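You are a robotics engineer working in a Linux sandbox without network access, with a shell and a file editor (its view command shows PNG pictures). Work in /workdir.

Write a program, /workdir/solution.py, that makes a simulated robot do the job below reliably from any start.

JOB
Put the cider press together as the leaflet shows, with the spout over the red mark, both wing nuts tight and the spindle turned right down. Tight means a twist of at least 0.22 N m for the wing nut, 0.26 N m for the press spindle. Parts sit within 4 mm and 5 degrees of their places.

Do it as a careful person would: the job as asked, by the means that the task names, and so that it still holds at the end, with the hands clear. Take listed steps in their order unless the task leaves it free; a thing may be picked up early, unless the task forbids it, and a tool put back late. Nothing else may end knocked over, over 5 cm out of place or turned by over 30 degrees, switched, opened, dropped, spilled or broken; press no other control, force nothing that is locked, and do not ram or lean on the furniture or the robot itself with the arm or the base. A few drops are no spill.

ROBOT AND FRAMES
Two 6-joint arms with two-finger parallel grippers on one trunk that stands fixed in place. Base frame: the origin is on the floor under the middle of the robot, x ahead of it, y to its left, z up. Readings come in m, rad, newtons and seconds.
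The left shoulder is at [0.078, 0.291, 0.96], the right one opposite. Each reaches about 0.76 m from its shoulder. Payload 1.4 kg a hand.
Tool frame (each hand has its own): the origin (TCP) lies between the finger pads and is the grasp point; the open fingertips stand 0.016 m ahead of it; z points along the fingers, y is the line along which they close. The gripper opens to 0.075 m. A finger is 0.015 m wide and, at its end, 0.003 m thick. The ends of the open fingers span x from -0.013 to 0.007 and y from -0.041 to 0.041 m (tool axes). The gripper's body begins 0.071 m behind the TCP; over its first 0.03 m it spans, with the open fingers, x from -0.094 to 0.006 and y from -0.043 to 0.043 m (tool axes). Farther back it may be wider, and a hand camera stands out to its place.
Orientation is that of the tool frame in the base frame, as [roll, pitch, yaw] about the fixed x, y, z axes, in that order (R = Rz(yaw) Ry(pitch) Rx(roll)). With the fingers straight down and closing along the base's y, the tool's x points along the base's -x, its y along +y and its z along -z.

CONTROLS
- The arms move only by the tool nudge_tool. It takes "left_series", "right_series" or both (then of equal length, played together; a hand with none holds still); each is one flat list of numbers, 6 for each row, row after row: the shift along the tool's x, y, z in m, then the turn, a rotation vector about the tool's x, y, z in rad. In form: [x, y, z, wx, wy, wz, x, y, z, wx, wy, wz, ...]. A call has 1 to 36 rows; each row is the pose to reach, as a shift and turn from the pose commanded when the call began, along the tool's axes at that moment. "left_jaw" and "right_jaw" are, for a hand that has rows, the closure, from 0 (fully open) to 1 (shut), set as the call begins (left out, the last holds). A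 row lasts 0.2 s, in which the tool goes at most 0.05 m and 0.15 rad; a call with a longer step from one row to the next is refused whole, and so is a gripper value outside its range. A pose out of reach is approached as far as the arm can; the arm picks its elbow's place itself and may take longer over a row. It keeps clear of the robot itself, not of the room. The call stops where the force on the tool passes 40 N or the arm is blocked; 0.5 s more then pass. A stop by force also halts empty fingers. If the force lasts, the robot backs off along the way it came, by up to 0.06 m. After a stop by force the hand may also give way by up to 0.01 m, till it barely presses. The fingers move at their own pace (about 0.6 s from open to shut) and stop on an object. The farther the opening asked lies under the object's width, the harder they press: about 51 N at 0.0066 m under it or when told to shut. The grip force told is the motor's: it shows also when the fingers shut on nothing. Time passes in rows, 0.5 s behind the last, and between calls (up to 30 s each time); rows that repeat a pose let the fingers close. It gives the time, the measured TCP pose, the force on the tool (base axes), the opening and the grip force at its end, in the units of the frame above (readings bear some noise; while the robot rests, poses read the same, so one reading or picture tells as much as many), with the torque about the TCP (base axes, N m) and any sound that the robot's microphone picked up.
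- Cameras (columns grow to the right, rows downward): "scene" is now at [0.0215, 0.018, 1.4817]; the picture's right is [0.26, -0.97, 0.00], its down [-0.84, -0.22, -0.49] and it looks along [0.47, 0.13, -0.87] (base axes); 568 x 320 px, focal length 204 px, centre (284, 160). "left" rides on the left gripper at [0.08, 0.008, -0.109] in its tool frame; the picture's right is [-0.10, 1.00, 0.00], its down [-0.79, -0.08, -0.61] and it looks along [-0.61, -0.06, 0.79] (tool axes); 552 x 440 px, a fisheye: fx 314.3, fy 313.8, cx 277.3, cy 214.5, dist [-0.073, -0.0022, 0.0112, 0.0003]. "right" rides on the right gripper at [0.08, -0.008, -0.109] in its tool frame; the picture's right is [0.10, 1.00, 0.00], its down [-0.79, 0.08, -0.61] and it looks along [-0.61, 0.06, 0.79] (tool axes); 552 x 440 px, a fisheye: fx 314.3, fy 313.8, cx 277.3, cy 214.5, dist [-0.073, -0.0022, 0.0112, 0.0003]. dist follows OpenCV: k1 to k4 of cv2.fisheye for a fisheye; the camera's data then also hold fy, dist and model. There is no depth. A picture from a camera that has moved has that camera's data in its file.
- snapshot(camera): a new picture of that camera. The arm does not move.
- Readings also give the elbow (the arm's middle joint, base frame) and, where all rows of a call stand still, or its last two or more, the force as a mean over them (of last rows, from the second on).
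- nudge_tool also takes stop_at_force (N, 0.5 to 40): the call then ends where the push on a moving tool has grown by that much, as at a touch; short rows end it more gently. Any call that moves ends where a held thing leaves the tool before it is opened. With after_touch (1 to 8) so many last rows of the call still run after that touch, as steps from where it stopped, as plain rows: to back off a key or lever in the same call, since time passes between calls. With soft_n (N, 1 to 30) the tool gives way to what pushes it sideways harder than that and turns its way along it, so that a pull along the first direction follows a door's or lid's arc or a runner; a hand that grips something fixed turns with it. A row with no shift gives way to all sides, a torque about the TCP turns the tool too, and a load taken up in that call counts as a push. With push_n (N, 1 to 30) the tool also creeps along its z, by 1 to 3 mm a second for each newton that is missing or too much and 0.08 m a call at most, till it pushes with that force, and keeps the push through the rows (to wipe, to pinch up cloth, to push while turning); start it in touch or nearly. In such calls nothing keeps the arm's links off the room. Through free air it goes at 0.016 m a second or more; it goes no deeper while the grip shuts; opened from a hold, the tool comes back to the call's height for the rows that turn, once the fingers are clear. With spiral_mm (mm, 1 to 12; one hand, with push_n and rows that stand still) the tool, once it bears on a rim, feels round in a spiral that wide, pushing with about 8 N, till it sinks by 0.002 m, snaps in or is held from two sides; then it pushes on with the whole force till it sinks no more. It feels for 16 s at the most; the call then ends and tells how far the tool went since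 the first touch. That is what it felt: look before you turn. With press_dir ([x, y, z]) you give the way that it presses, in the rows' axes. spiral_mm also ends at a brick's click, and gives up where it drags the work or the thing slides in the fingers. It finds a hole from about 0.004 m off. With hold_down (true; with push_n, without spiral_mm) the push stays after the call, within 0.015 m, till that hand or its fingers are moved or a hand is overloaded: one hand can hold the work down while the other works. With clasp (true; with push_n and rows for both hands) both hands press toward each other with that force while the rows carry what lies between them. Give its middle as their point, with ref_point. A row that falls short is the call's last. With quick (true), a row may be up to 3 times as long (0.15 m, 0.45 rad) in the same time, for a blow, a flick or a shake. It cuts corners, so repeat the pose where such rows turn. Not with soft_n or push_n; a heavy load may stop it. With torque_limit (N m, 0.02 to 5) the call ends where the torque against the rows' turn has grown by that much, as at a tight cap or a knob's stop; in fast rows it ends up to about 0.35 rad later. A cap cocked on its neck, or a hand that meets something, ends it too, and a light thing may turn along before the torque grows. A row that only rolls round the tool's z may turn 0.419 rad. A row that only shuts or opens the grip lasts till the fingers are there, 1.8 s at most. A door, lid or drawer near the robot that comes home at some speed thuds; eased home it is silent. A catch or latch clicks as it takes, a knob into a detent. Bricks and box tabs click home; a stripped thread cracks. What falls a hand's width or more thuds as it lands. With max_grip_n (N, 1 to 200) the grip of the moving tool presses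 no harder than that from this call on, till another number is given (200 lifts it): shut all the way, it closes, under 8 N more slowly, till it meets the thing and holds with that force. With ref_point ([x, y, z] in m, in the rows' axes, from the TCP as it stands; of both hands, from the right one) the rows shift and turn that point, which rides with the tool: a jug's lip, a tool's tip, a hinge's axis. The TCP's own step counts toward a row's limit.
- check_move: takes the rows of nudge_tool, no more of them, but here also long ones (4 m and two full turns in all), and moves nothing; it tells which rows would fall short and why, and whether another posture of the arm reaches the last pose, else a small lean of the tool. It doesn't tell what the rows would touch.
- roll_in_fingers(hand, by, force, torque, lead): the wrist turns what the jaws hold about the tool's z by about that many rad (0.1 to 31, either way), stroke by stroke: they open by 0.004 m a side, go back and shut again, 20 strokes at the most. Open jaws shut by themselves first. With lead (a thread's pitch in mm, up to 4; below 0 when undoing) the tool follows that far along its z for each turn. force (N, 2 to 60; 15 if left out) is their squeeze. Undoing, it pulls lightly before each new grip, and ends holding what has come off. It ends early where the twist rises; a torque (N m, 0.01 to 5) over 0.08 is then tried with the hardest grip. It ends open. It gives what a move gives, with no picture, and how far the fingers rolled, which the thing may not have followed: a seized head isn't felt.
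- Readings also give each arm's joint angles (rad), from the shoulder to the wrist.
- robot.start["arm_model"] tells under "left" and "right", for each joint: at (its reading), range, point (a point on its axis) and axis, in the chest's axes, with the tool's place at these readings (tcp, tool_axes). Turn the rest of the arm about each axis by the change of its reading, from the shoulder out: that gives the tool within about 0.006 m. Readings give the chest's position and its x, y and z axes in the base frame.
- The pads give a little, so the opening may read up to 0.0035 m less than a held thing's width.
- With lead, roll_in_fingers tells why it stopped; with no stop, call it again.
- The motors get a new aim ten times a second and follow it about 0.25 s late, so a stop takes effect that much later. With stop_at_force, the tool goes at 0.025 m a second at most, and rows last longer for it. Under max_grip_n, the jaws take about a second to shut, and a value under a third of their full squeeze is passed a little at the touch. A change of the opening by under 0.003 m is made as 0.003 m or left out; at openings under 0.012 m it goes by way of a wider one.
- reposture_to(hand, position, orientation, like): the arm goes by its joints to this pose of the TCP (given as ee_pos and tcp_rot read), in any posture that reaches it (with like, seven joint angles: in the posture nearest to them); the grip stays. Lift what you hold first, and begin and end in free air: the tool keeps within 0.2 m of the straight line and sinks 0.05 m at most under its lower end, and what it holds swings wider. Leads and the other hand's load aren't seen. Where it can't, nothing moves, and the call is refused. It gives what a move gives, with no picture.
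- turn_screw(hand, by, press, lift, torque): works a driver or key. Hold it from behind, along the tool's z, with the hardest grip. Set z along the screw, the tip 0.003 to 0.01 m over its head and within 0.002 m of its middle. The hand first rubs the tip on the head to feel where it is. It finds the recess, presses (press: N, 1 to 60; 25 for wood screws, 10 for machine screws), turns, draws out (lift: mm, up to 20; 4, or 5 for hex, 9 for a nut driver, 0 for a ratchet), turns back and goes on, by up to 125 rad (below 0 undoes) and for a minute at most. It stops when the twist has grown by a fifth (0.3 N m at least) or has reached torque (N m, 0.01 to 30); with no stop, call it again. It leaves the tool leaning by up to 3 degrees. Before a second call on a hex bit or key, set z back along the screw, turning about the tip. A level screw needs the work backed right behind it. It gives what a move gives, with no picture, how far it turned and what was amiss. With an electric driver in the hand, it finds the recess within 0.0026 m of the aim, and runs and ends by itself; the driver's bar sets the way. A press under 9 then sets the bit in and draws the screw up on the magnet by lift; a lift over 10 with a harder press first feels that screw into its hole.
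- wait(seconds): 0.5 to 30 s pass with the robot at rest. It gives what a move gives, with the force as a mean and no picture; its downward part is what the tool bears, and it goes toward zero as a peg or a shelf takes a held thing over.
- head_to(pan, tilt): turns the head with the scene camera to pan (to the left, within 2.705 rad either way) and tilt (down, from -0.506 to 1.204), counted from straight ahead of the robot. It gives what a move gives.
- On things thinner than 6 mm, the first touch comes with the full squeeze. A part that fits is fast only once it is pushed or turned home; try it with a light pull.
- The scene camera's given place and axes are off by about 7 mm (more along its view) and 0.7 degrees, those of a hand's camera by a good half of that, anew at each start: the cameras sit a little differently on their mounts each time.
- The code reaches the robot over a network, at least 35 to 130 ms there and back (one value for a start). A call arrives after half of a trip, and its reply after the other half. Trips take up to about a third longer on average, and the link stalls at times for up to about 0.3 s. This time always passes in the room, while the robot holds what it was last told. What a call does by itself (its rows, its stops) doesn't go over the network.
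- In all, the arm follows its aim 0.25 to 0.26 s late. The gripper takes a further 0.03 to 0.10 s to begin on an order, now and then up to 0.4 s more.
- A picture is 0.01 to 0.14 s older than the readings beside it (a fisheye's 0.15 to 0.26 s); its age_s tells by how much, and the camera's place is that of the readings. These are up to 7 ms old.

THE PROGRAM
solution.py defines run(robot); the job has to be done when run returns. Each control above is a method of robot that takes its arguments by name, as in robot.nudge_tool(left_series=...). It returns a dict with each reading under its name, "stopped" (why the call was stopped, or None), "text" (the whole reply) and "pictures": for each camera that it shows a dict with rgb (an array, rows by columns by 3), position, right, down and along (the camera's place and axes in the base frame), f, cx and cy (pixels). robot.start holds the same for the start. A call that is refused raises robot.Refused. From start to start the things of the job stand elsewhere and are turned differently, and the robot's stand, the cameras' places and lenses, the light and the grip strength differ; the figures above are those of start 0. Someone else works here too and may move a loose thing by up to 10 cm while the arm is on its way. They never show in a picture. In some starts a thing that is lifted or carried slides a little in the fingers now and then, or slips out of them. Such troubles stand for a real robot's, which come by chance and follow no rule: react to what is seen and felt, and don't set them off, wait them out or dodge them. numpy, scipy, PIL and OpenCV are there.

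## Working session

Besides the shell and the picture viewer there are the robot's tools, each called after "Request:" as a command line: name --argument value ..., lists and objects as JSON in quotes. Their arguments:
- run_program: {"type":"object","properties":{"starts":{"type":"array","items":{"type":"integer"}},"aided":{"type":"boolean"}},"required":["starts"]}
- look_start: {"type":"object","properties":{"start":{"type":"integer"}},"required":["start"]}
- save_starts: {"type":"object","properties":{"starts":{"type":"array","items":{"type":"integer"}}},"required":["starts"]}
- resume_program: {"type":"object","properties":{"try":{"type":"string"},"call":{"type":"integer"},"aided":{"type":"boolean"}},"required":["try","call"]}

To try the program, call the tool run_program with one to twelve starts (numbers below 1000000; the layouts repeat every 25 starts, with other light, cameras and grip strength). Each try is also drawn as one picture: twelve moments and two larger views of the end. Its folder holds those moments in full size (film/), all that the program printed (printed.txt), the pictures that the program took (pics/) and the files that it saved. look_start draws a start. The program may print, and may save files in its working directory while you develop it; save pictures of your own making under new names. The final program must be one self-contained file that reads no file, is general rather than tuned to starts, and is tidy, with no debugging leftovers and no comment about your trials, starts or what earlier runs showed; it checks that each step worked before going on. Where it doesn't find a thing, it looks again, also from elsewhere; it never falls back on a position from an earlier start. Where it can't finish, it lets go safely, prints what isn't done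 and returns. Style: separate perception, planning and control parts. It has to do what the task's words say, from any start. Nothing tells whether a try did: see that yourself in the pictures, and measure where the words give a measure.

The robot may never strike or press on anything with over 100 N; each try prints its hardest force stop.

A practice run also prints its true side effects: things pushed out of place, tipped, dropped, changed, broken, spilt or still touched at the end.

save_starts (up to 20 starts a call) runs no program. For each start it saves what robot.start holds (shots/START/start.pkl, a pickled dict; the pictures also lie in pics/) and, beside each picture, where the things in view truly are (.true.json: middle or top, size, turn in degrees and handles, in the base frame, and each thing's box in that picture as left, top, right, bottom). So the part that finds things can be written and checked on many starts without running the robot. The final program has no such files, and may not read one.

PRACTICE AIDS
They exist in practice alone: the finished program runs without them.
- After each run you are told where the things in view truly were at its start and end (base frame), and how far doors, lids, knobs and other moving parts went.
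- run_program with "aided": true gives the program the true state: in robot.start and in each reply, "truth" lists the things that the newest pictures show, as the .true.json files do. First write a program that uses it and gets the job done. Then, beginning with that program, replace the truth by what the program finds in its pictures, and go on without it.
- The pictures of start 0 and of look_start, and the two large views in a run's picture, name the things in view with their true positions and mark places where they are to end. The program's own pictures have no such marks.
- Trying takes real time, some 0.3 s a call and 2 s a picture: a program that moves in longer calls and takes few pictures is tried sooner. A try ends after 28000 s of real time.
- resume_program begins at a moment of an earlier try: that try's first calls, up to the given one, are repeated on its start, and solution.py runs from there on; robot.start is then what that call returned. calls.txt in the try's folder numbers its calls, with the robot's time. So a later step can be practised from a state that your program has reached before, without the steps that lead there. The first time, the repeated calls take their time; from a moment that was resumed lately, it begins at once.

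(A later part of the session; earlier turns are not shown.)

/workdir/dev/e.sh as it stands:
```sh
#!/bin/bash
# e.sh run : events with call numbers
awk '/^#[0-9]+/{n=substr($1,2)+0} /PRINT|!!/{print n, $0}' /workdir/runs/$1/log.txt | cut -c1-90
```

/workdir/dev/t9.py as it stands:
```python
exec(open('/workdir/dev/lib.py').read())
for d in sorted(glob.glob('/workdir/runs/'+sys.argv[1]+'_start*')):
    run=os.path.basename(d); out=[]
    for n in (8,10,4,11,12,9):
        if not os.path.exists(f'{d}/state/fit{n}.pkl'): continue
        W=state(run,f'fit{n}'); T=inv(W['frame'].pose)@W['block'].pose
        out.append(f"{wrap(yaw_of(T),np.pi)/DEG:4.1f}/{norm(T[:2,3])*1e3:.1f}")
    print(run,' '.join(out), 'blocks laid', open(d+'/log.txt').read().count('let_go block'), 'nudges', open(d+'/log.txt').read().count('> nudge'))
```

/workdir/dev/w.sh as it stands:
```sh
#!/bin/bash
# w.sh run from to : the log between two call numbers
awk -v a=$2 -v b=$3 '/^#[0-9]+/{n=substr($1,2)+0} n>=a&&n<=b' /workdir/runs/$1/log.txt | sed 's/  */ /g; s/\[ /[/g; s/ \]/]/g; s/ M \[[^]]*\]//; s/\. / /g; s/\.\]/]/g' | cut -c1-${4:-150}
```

Request:
run_program --starts '[171,174,152,168,169,153,159,163,162,157]' --aided true

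```text
start 171: the program ran to its end; ended at 1728 s after 814 calls; force stops 0; side effects: none; picture: runs/029_start171/film.png
truly, at the start (base frame, m): press frame middle [0.461, 0.074, 0.844], turned -91.0 degrees; juice pan middle [0.411, 0.329, 0.752], turned -84.0 degrees; basket of apple pulp middle [0.655, 0.267, 0.785], turned -54.0 degrees; half-round board middle [0.427, -0.296, 0.756], turned -134.0 degrees; half-round board middle [0.581, -0.238, 0.756], turned -25.0 degrees; press block middle [0.56, -0.386, 0.751], turned -97.0 degrees; thrust pad middle [0.332, -0.106, 0.751], turned 51.0 degrees; cross beam middle [0.531, -0.137, 0.749], turned 6.0 degrees; wing nut middle [0.323, -0.317, 0.75], turned -24.0 degrees; wing nut middle [0.502, -0.316, 0.75], turned 89.0 degrees; press spindle middle [0.62, 0.094, 0.751], turned 146.0 degrees; spindle rest middle [0.6, 0.012, 0.757], turned -95.0 degrees
truly, at the end (base frame, m): press frame middle [0.461, 0.074, 0.844], turned -91.0 degrees; juice pan middle [0.446, 0.074, 0.778], turned -91.0 degrees; basket of apple pulp middle [0.46, 0.075, 0.815], turned -65.0 degrees; half-round board middle [0.485, 0.075, 0.858], turned -91.0 degrees; half-round board middle [0.436, 0.075, 0.858], turned 88.0 degrees; press block middle [0.46, 0.073, 0.885], turned -89.0 degrees; thrust pad middle [0.461, 0.072, 0.901], turned 55.0 degrees; cross beam middle [0.461, 0.075, 0.931], turned 89.0 degrees; wing nut middle [0.459, -0.028, 0.95], turned -26.0 degrees; wing nut middle [0.462, 0.176, 0.95], turned -92.0 degrees; press spindle middle [0.461, 0.075, 0.954], turned -52.0 degrees
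The press is put together, and both nuts and the spindle are tight.

start 174: the program ran to its end; ended at 1507 s after 683 calls; force stops 0; side effects: none; picture: runs/029_start174/film.png
truly, at the start (base frame, m): press frame middle [0.339, 0.25, 0.844], turned -87.0 degrees; juice pan middle [0.3, 0.579, 0.752], turned -34.0 degrees; basket of apple pulp middle [0.581, 0.438, 0.785], turned -103.0 degrees; half-round board middle [0.249, -0.18, 0.756], turned -39.0 degrees; half-round board middle [0.5, -0.14, 0.756], turned 65.0 degrees; press block middle [0.556, -0.025, 0.751], turned -12.0 degrees; thrust pad middle [0.215, -0.064, 0.751], turned 6.0 degrees; cross beam middle [0.411, 0.072, 0.749], turned -3.0 degrees; wing nut middle [0.213, 0.063, 0.75], turned 148.0 degrees; wing nut middle [0.263, -0.006, 0.75], turned 4.0 degrees; press spindle middle [0.528, 0.285, 0.751], turned 124.0 degrees; spindle rest middle [0.508, 0.165, 0.757], turned -90.0 degrees
truly, at the end (base frame, m): press frame middle [0.339, 0.25, 0.844], turned -87.0 degrees; juice pan middle [0.324, 0.249, 0.778], turned -88.0 degrees; basket of apple pulp middle [0.338, 0.249, 0.815], turned -92.0 degrees; half-round board middle [0.36, 0.251, 0.858], turned -87.0 degrees; half-round board middle [0.314, 0.247, 0.858], turned 93.0 degrees; press block middle [0.337, 0.249, 0.885], turned 92.0 degrees; thrust pad middle [0.338, 0.25, 0.901], turned 4.0 degrees; cross beam middle [0.339, 0.251, 0.931], turned -88.0 degrees; wing nut middle [0.334, 0.351, 0.95], turned 122.0 degrees; wing nut middle [0.344, 0.148, 0.95], turned 48.0 degrees; press spindle middle [0.339, 0.251, 0.954], turned -33.0 degrees
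The press is put together, and both nuts and the spindle are tight.

start 152: the program ran to its end; ended at 1782 s after 883 calls; force stops 0; side effects: none; picture: runs/029_start152/film.png
truly, at the start (base frame, m): press frame middle [0.491, 0.094, 0.844], turned -89.0 degrees; juice pan middle [0.496, 0.402, 0.752], turned 65.0 degrees; basket of apple pulp middle [0.707, 0.341, 0.785], turned 64.0 degrees; half-round board middle [0.576, -0.415, 0.756], turned -162.0 degrees; half-round board middle [0.637, -0.27, 0.756], turned -81.0 degrees; press block middle [0.345, -0.016, 0.751], turned -20.0 degrees; thrust pad middle [0.341, -0.187, 0.751], turned -163.0 degrees; cross beam middle [0.52, -0.111, 0.749], turned 8.0 degrees; wing nut middle [0.345, -0.119, 0.75], turned 148.0 degrees; wing nut middle [0.402, -0.205, 0.75], turned 152.0 degrees; press spindle middle [0.699, 0.064, 0.751], turned 45.0 degrees; spindle rest middle [0.658, 0.017, 0.757], turned -89.0 degrees
truly, at the end (base frame, m): press frame middle [0.492, 0.094, 0.844], turned -89.0 degrees; juice pan middle [0.475, 0.094, 0.778], turned -90.0 degrees; basket of apple pulp middle [0.492, 0.094, 0.815], turned 46.0 degrees; half-round board middle [0.468, 0.093, 0.858], turned 89.0 degrees; half-round board middle [0.516, 0.096, 0.858], turned -89.0 degrees; press block middle [0.49, 0.094, 0.885], turned 92.0 degrees; thrust pad middle [0.49, 0.094, 0.901], turned -158.0 degrees; cross beam middle [0.491, 0.094, 0.931], turned -89.0 degrees; wing nut middle [0.49, 0.196, 0.95], turned -134.0 degrees; wing nut middle [0.493, -0.008, 0.95], turned 105.0 degrees; press spindle middle [0.491, 0.094, 0.954], turned -66.0 degrees
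The press is put together, and both nuts and the spindle are tight.

start 168: the program ran to its end; ended at 2032 s after 962 calls; force stops 0; side effects: none; picture: runs/029_start168/film.png
truly, at the start (base frame, m): press frame middle [0.467, 0.029, 0.844], turned -90.0 degrees; juice pan middle [0.393, 0.326, 0.752], turned -157.0 degrees; basket of apple pulp middle [0.617, 0.292, 0.785], turned -36.0 degrees; half-round board middle [0.311, -0.084, 0.756], turned -98.0 degrees; half-round board middle [0.533, -0.383, 0.756], turned 165.0 degrees; press block middle [0.631, -0.302, 0.751], turned 6.0 degrees; thrust pad middle [0.491, -0.259, 0.751], turned -68.0 degrees; cross beam middle [0.497, -0.16, 0.749], turned -4.0 degrees; wing nut middle [0.343, -0.355, 0.75], turned 144.0 degrees; wing nut middle [0.436, -0.223, 0.75], turned 58.0 degrees; press spindle middle [0.625, 0.062, 0.751], turned 142.0 degrees; spindle rest middle [0.608, -0.035, 0.757], turned -90.0 degrees
truly, at the end (base frame, m): press frame middle [0.468, 0.029, 0.844], turned -90.0 degrees; juice pan middle [0.452, 0.029, 0.778], turned -90.0 degrees; basket of apple pulp middle [0.467, 0.03, 0.815], turned -46.0 degrees; half-round board middle [0.491, 0.031, 0.858], turned -91.0 degrees; half-round board middle [0.443, 0.03, 0.858], turned 89.0 degrees; press block middle [0.466, 0.03, 0.885], turned 91.0 degrees; thrust pad middle [0.467, 0.031, 0.901], turned -41.0 degrees; cross beam middle [0.467, 0.03, 0.931], turned 90.0 degrees; wing nut middle [0.469, 0.131, 0.95], turned 126.0 degrees; wing nut middle [0.467, -0.073, 0.95], turned 76.0 degrees; press spindle middle [0.467, 0.03, 0.954], turned -43.0 degrees
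The press is put together, and both nuts and the spindle are tight.

start 169: the program ran to its end; ended at 1837 s after 971 calls; force stops 0; side effects: none; picture: runs/029_start169/film.png
truly, at the start (base frame, m): press frame middle [0.398, 0.204, 0.844], turned 5.0 degrees; juice pan middle [0.416, 0.451, 0.752], turned -162.0 degrees; basket of apple pulp middle [0.647, 0.342, 0.785], turned -160.0 degrees; half-round board middle [0.305, 0.041, 0.756], turned 21.0 degrees; half-round board middle [0.527, -0.259, 0.756], turned 22.0 degrees; press block middle [0.454, -0.027, 0.751], turned -86.0 degrees; thrust pad middle [0.335, -0.163, 0.751], turned -167.0 degrees; cross beam middle [0.731, 0.159, 0.749], turned -174.0 degrees; wing nut middle [0.291, -0.233, 0.75], turned -14.0 degrees; wing nut middle [0.508, -0.119, 0.75], turned 11.0 degrees; press spindle middle [0.675, 0.066, 0.781], turned -89.0 degrees; spindle rest middle [0.636, 0.051, 0.757], turned -82.0 degrees
truly, at the end (base frame, m): press frame middle [0.398, 0.203, 0.844], turned 6.0 degrees; juice pan middle [0.398, 0.187, 0.778], turned 6.0 degrees; basket of apple pulp middle [0.398, 0.203, 0.815], turned -129.0 degrees; half-round board middle [0.395, 0.227, 0.858], turned 5.0 degrees; half-round board middle [0.4, 0.179, 0.858], turned -175.0 degrees; press block middle [0.398, 0.203, 0.885], turned -173.0 degrees; cross beam middle [0.397, 0.203, 0.931], turned -174.0 degrees; wing nut middle [0.296, 0.193, 0.95], turned 17.0 degrees; wing nut middle [0.499, 0.214, 0.95], turned 82.0 degrees; press spindle middle [0.397, 0.203, 0.954], turned -166.0 degrees
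The press is put together, and both nuts and the spindle are tight.

start 153: the program ran to its end; ended at 1611 s after 776 calls; force stops 0; side effects: none; picture: runs/029_start153/film.png
truly, at the start (base frame, m): press frame middle [0.404, 0.216, 0.844], turned 85.0 degrees; juice pan middle [0.444, 0.586, 0.752], turned 155.0 degrees; basket of apple pulp middle [0.61, 0.364, 0.785], turned -138.0 degrees; half-round board middle [0.376, -0.088, 0.756], turned 162.0 degrees; half-round board middle [0.533, -0.127, 0.756], turned -85.0 degrees; press block middle [0.622, -0.12, 0.751], turned -3.0 degrees; thrust pad middle [0.296, -0.203, 0.751], turned -98.0 degrees; cross beam middle [0.372, -0.002, 0.749], turned -2.0 degrees; wing nut middle [0.289, -0.071, 0.75], turned -58.0 degrees; wing nut middle [0.384, -0.188, 0.75], turned -177.0 degrees; press spindle middle [0.626, 0.11, 0.751], turned 176.0 degrees; spindle rest middle [0.558, 0.115, 0.757], turned -90.0 degrees
truly, at the end (base frame, m): press frame middle [0.404, 0.216, 0.844], turned 85.0 degrees; juice pan middle [0.421, 0.214, 0.778], turned 84.0 degrees; basket of apple pulp middle [0.405, 0.217, 0.815], turned -172.0 degrees; half-round board middle [0.38, 0.218, 0.858], turned 85.0 degrees; half-round board middle [0.428, 0.215, 0.858], turned -96.0 degrees; press block middle [0.405, 0.217, 0.885], turned 86.0 degrees; thrust pad middle [0.406, 0.216, 0.901], turned -89.0 degrees; cross beam middle [0.404, 0.215, 0.931], turned 85.0 degrees; wing nut middle [0.394, 0.114, 0.95], turned 86.0 degrees; wing nut middle [0.414, 0.317, 0.95], turned -66.0 degrees; press spindle middle [0.404, 0.215, 0.954], turned -43.0 degrees
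The press is put together, and both nuts and the spindle are tight.

start 159: the program ran to its end; ended at 1466 s after 692 calls; force stops 0; side effects: none; picture: runs/029_start159/film.png
truly, at the start (base frame, m): press frame middle [0.386, 0.227, 0.844], turned -86.0 degrees; juice pan middle [0.404, 0.579, 0.752], turned -143.0 degrees; basket of apple pulp middle [0.639, 0.429, 0.785], turned -125.0 degrees; half-round board middle [0.27, -0.171, 0.756], turned -107.0 degrees; half-round board middle [0.432, -0.1, 0.756], turned -167.0 degrees; press block middle [0.589, -0.065, 0.751], turned -178.0 degrees; thrust pad middle [0.247, -0.006, 0.751], turned -142.0 degrees; cross beam middle [0.416, 0.007, 0.749], turned 4.0 degrees; wing nut middle [0.477, -0.267, 0.75], turned 103.0 degrees; wing nut middle [0.329, -0.081, 0.75], turned -110.0 degrees; press spindle middle [0.596, 0.034, 0.751], turned 78.0 degrees; spindle rest middle [0.558, 0.115, 0.757], turned -90.0 degrees
truly, at the end (base frame, m): press frame middle [0.386, 0.227, 0.844], turned -86.0 degrees; juice pan middle [0.37, 0.225, 0.778], turned -86.0 degrees; basket of apple pulp middle [0.386, 0.228, 0.815], turned -157.0 degrees; half-round board middle [0.411, 0.23, 0.858], turned -88.0 degrees; half-round board middle [0.362, 0.225, 0.858], turned 94.0 degrees; press block middle [0.386, 0.23, 0.885], turned -84.0 degrees; thrust pad middle [0.387, 0.229, 0.901], turned -137.0 degrees; cross beam middle [0.385, 0.227, 0.931], turned 94.0 degrees; wing nut middle [0.392, 0.126, 0.95], turned 152.0 degrees; wing nut middle [0.379, 0.329, 0.95], turned -89.0 degrees; press spindle middle [0.385, 0.227, 0.954], turned -43.0 degrees
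The press is put together, and both nuts and the spindle are tight.

start 163: the program ran to its end; ended at 1634 s after 799 calls; force stops 0; side effects: none; picture: runs/029_start163/film.png
truly, at the start (base frame, m): press frame middle [0.307, 0.105, 0.844], turned 3.0 degrees; juice pan middle [0.277, 0.397, 0.752], turned 78.0 degrees; basket of apple pulp middle [0.66, 0.355, 0.785], turned 2.0 degrees; half-round board middle [0.251, -0.206, 0.756], turned 138.0 degrees; half-round board middle [0.363, -0.149, 0.756], turned 87.0 degrees; press block middle [0.21, -0.094, 0.751], turned 163.0 degrees; thrust pad middle [0.526, -0.192, 0.751], turned 175.0 degrees; cross beam middle [0.385, -0.033, 0.749], turned 0.0 degrees; wing nut middle [0.309, -0.309, 0.75], turned -100.0 degrees; wing nut middle [0.405, -0.293, 0.75], turned -20.0 degrees; press spindle middle [0.461, -0.116, 0.751], turned -108.0 degrees; spindle rest middle [0.508, 0.065, 0.757], turned -90.0 degrees; leaflet middle [0.675, -0.125, 0.873], turned -86.0 degrees
truly, at the end (base frame, m): press frame middle [0.307, 0.105, 0.844], turned 3.0 degrees; juice pan middle [0.308, 0.09, 0.778], turned 3.0 degrees; basket of apple pulp middle [0.307, 0.106, 0.815], turned 32.0 degrees; half-round board middle [0.304, 0.128, 0.858], turned 2.0 degrees; half-round board middle [0.309, 0.081, 0.858], turned -178.0 degrees; press block middle [0.307, 0.104, 0.885], turned -174.0 degrees; thrust pad middle [0.308, 0.105, 0.901], turned -179.0 degrees; cross beam middle [0.307, 0.105, 0.931], turned 2.0 degrees; wing nut middle [0.205, 0.101, 0.95], turned -134.0 degrees; wing nut middle [0.409, 0.11, 0.95], turned -22.0 degrees; press spindle middle [0.307, 0.105, 0.954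], turned 21.0 degrees
The press is put together, and both nuts and the spindle are tight.

start 162: the program ran to its end; ended at 1678 s after 844 calls; force stops 0; side effects: none; picture: runs/029_start162/film.png
truly, at the start (base frame, m): press frame middle [0.455, 0.145, 0.844], turned -90.0 degrees; juice pan middle [0.362, 0.465, 0.752], turned -147.0 degrees; basket of apple pulp middle [0.604, 0.373, 0.785], turned 161.0 degrees; half-round board middle [0.273, -0.06, 0.756], turned 133.0 degrees; half-round board middle [0.305, 0.079, 0.756], turned 0.0 degrees; press block middle [0.331, -0.213, 0.751], turned -85.0 degrees; thrust pad middle [0.444, -0.086, 0.751], turned 138.0 degrees; cross beam middle [0.485, -0.033, 0.749], turned 0.0 degrees; wing nut middle [0.395, -0.283, 0.75], turned -20.0 degrees; wing nut middle [0.51, -0.097, 0.75], turned -6.0 degrees; press spindle middle [0.637, -0.128, 0.751], turned -147.0 degrees; spindle rest middle [0.608, 0.065, 0.757], turned -90.0 degrees
truly, at the end (base frame, m): press frame middle [0.456, 0.145, 0.844], turned -90.0 degrees; juice pan middle [0.44, 0.144, 0.778], turned -90.0 degrees; basket of apple pulp middle [0.455, 0.144, 0.815], turned 120.0 degrees; half-round board middle [0.431, 0.142, 0.858], turned 91.0 degrees; half-round board middle [0.479, 0.144, 0.858], turned -91.0 degrees; press block middle [0.457, 0.144, 0.885], turned 92.0 degrees; thrust pad middle [0.458, 0.143, 0.901], turned 142.0 degrees; cross beam middle [0.457, 0.145, 0.931], turned -90.0 degrees; wing nut middle [0.456, 0.043, 0.95], turned 90.0 degrees; wing nut middle [0.456, 0.247, 0.95], turned -90.0 degrees; press spindle middle [0.457, 0.145, 0.954], turned -39.0 degrees
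The press is put together, and both nuts and the spindle are tight.

start 157: the program ran to its end; ended at 1908 s after 913 calls; force stops 0; side effects: none; picture: runs/029_start157/film.png
truly, at the start (base frame, m): press frame middle [0.399, 0.202, 0.844], turned -90.0 degrees; juice pan middle [0.295, 0.47, 0.752], turned -164.0 degrees; basket of apple pulp middle [0.502, 0.472, 0.785], turned 79.0 degrees; half-round board middle [0.328, -0.089, 0.756], turned -93.0 degrees; half-round board middle [0.55, -0.105, 0.756], turned -175.0 degrees; press block middle [0.425, -0.052, 0.751], turned -67.0 degrees; thrust pad middle [0.448, 0.046, 0.751], turned 0.0 degrees; cross beam middle [0.249, -0.056, 0.749], turned 80.0 degrees; wing nut middle [0.281, -0.226, 0.75], turned -115.0 degrees; wing nut middle [0.488, -0.258, 0.75], turned 119.0 degrees; press spindle middle [0.619, 0.063, 0.751], turned -12.0 degrees; spindle rest middle [0.558, 0.115, 0.757], turned -90.0 degrees
truly, at the end (base frame, m): press frame middle [0.399, 0.202, 0.844], turned -90.0 degrees; juice pan middle [0.383, 0.202, 0.778], turned -90.0 degrees; basket of apple pulp middle [0.397, 0.201, 0.815], turned 99.0 degrees; half-round board middle [0.421, 0.203, 0.858], turned -91.0 degrees; half-round board middle [0.376, 0.202, 0.858], turned 88.0 degrees; press block middle [0.399, 0.201, 0.885], turned -91.0 degrees; thrust pad middle [0.4, 0.201, 0.901], turned 7.0 degrees; cross beam middle [0.399, 0.203, 0.931], turned 90.0 degrees; wing nut middle [0.398, 0.1, 0.95], turned -152.0 degrees; wing nut middle [0.399, 0.304, 0.95], turned 103.0 degrees; press spindle middle [0.399, 0.203, 0.954], turned -28.0 degrees
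The press is put together, and both nuts and the spindle are tight.
```

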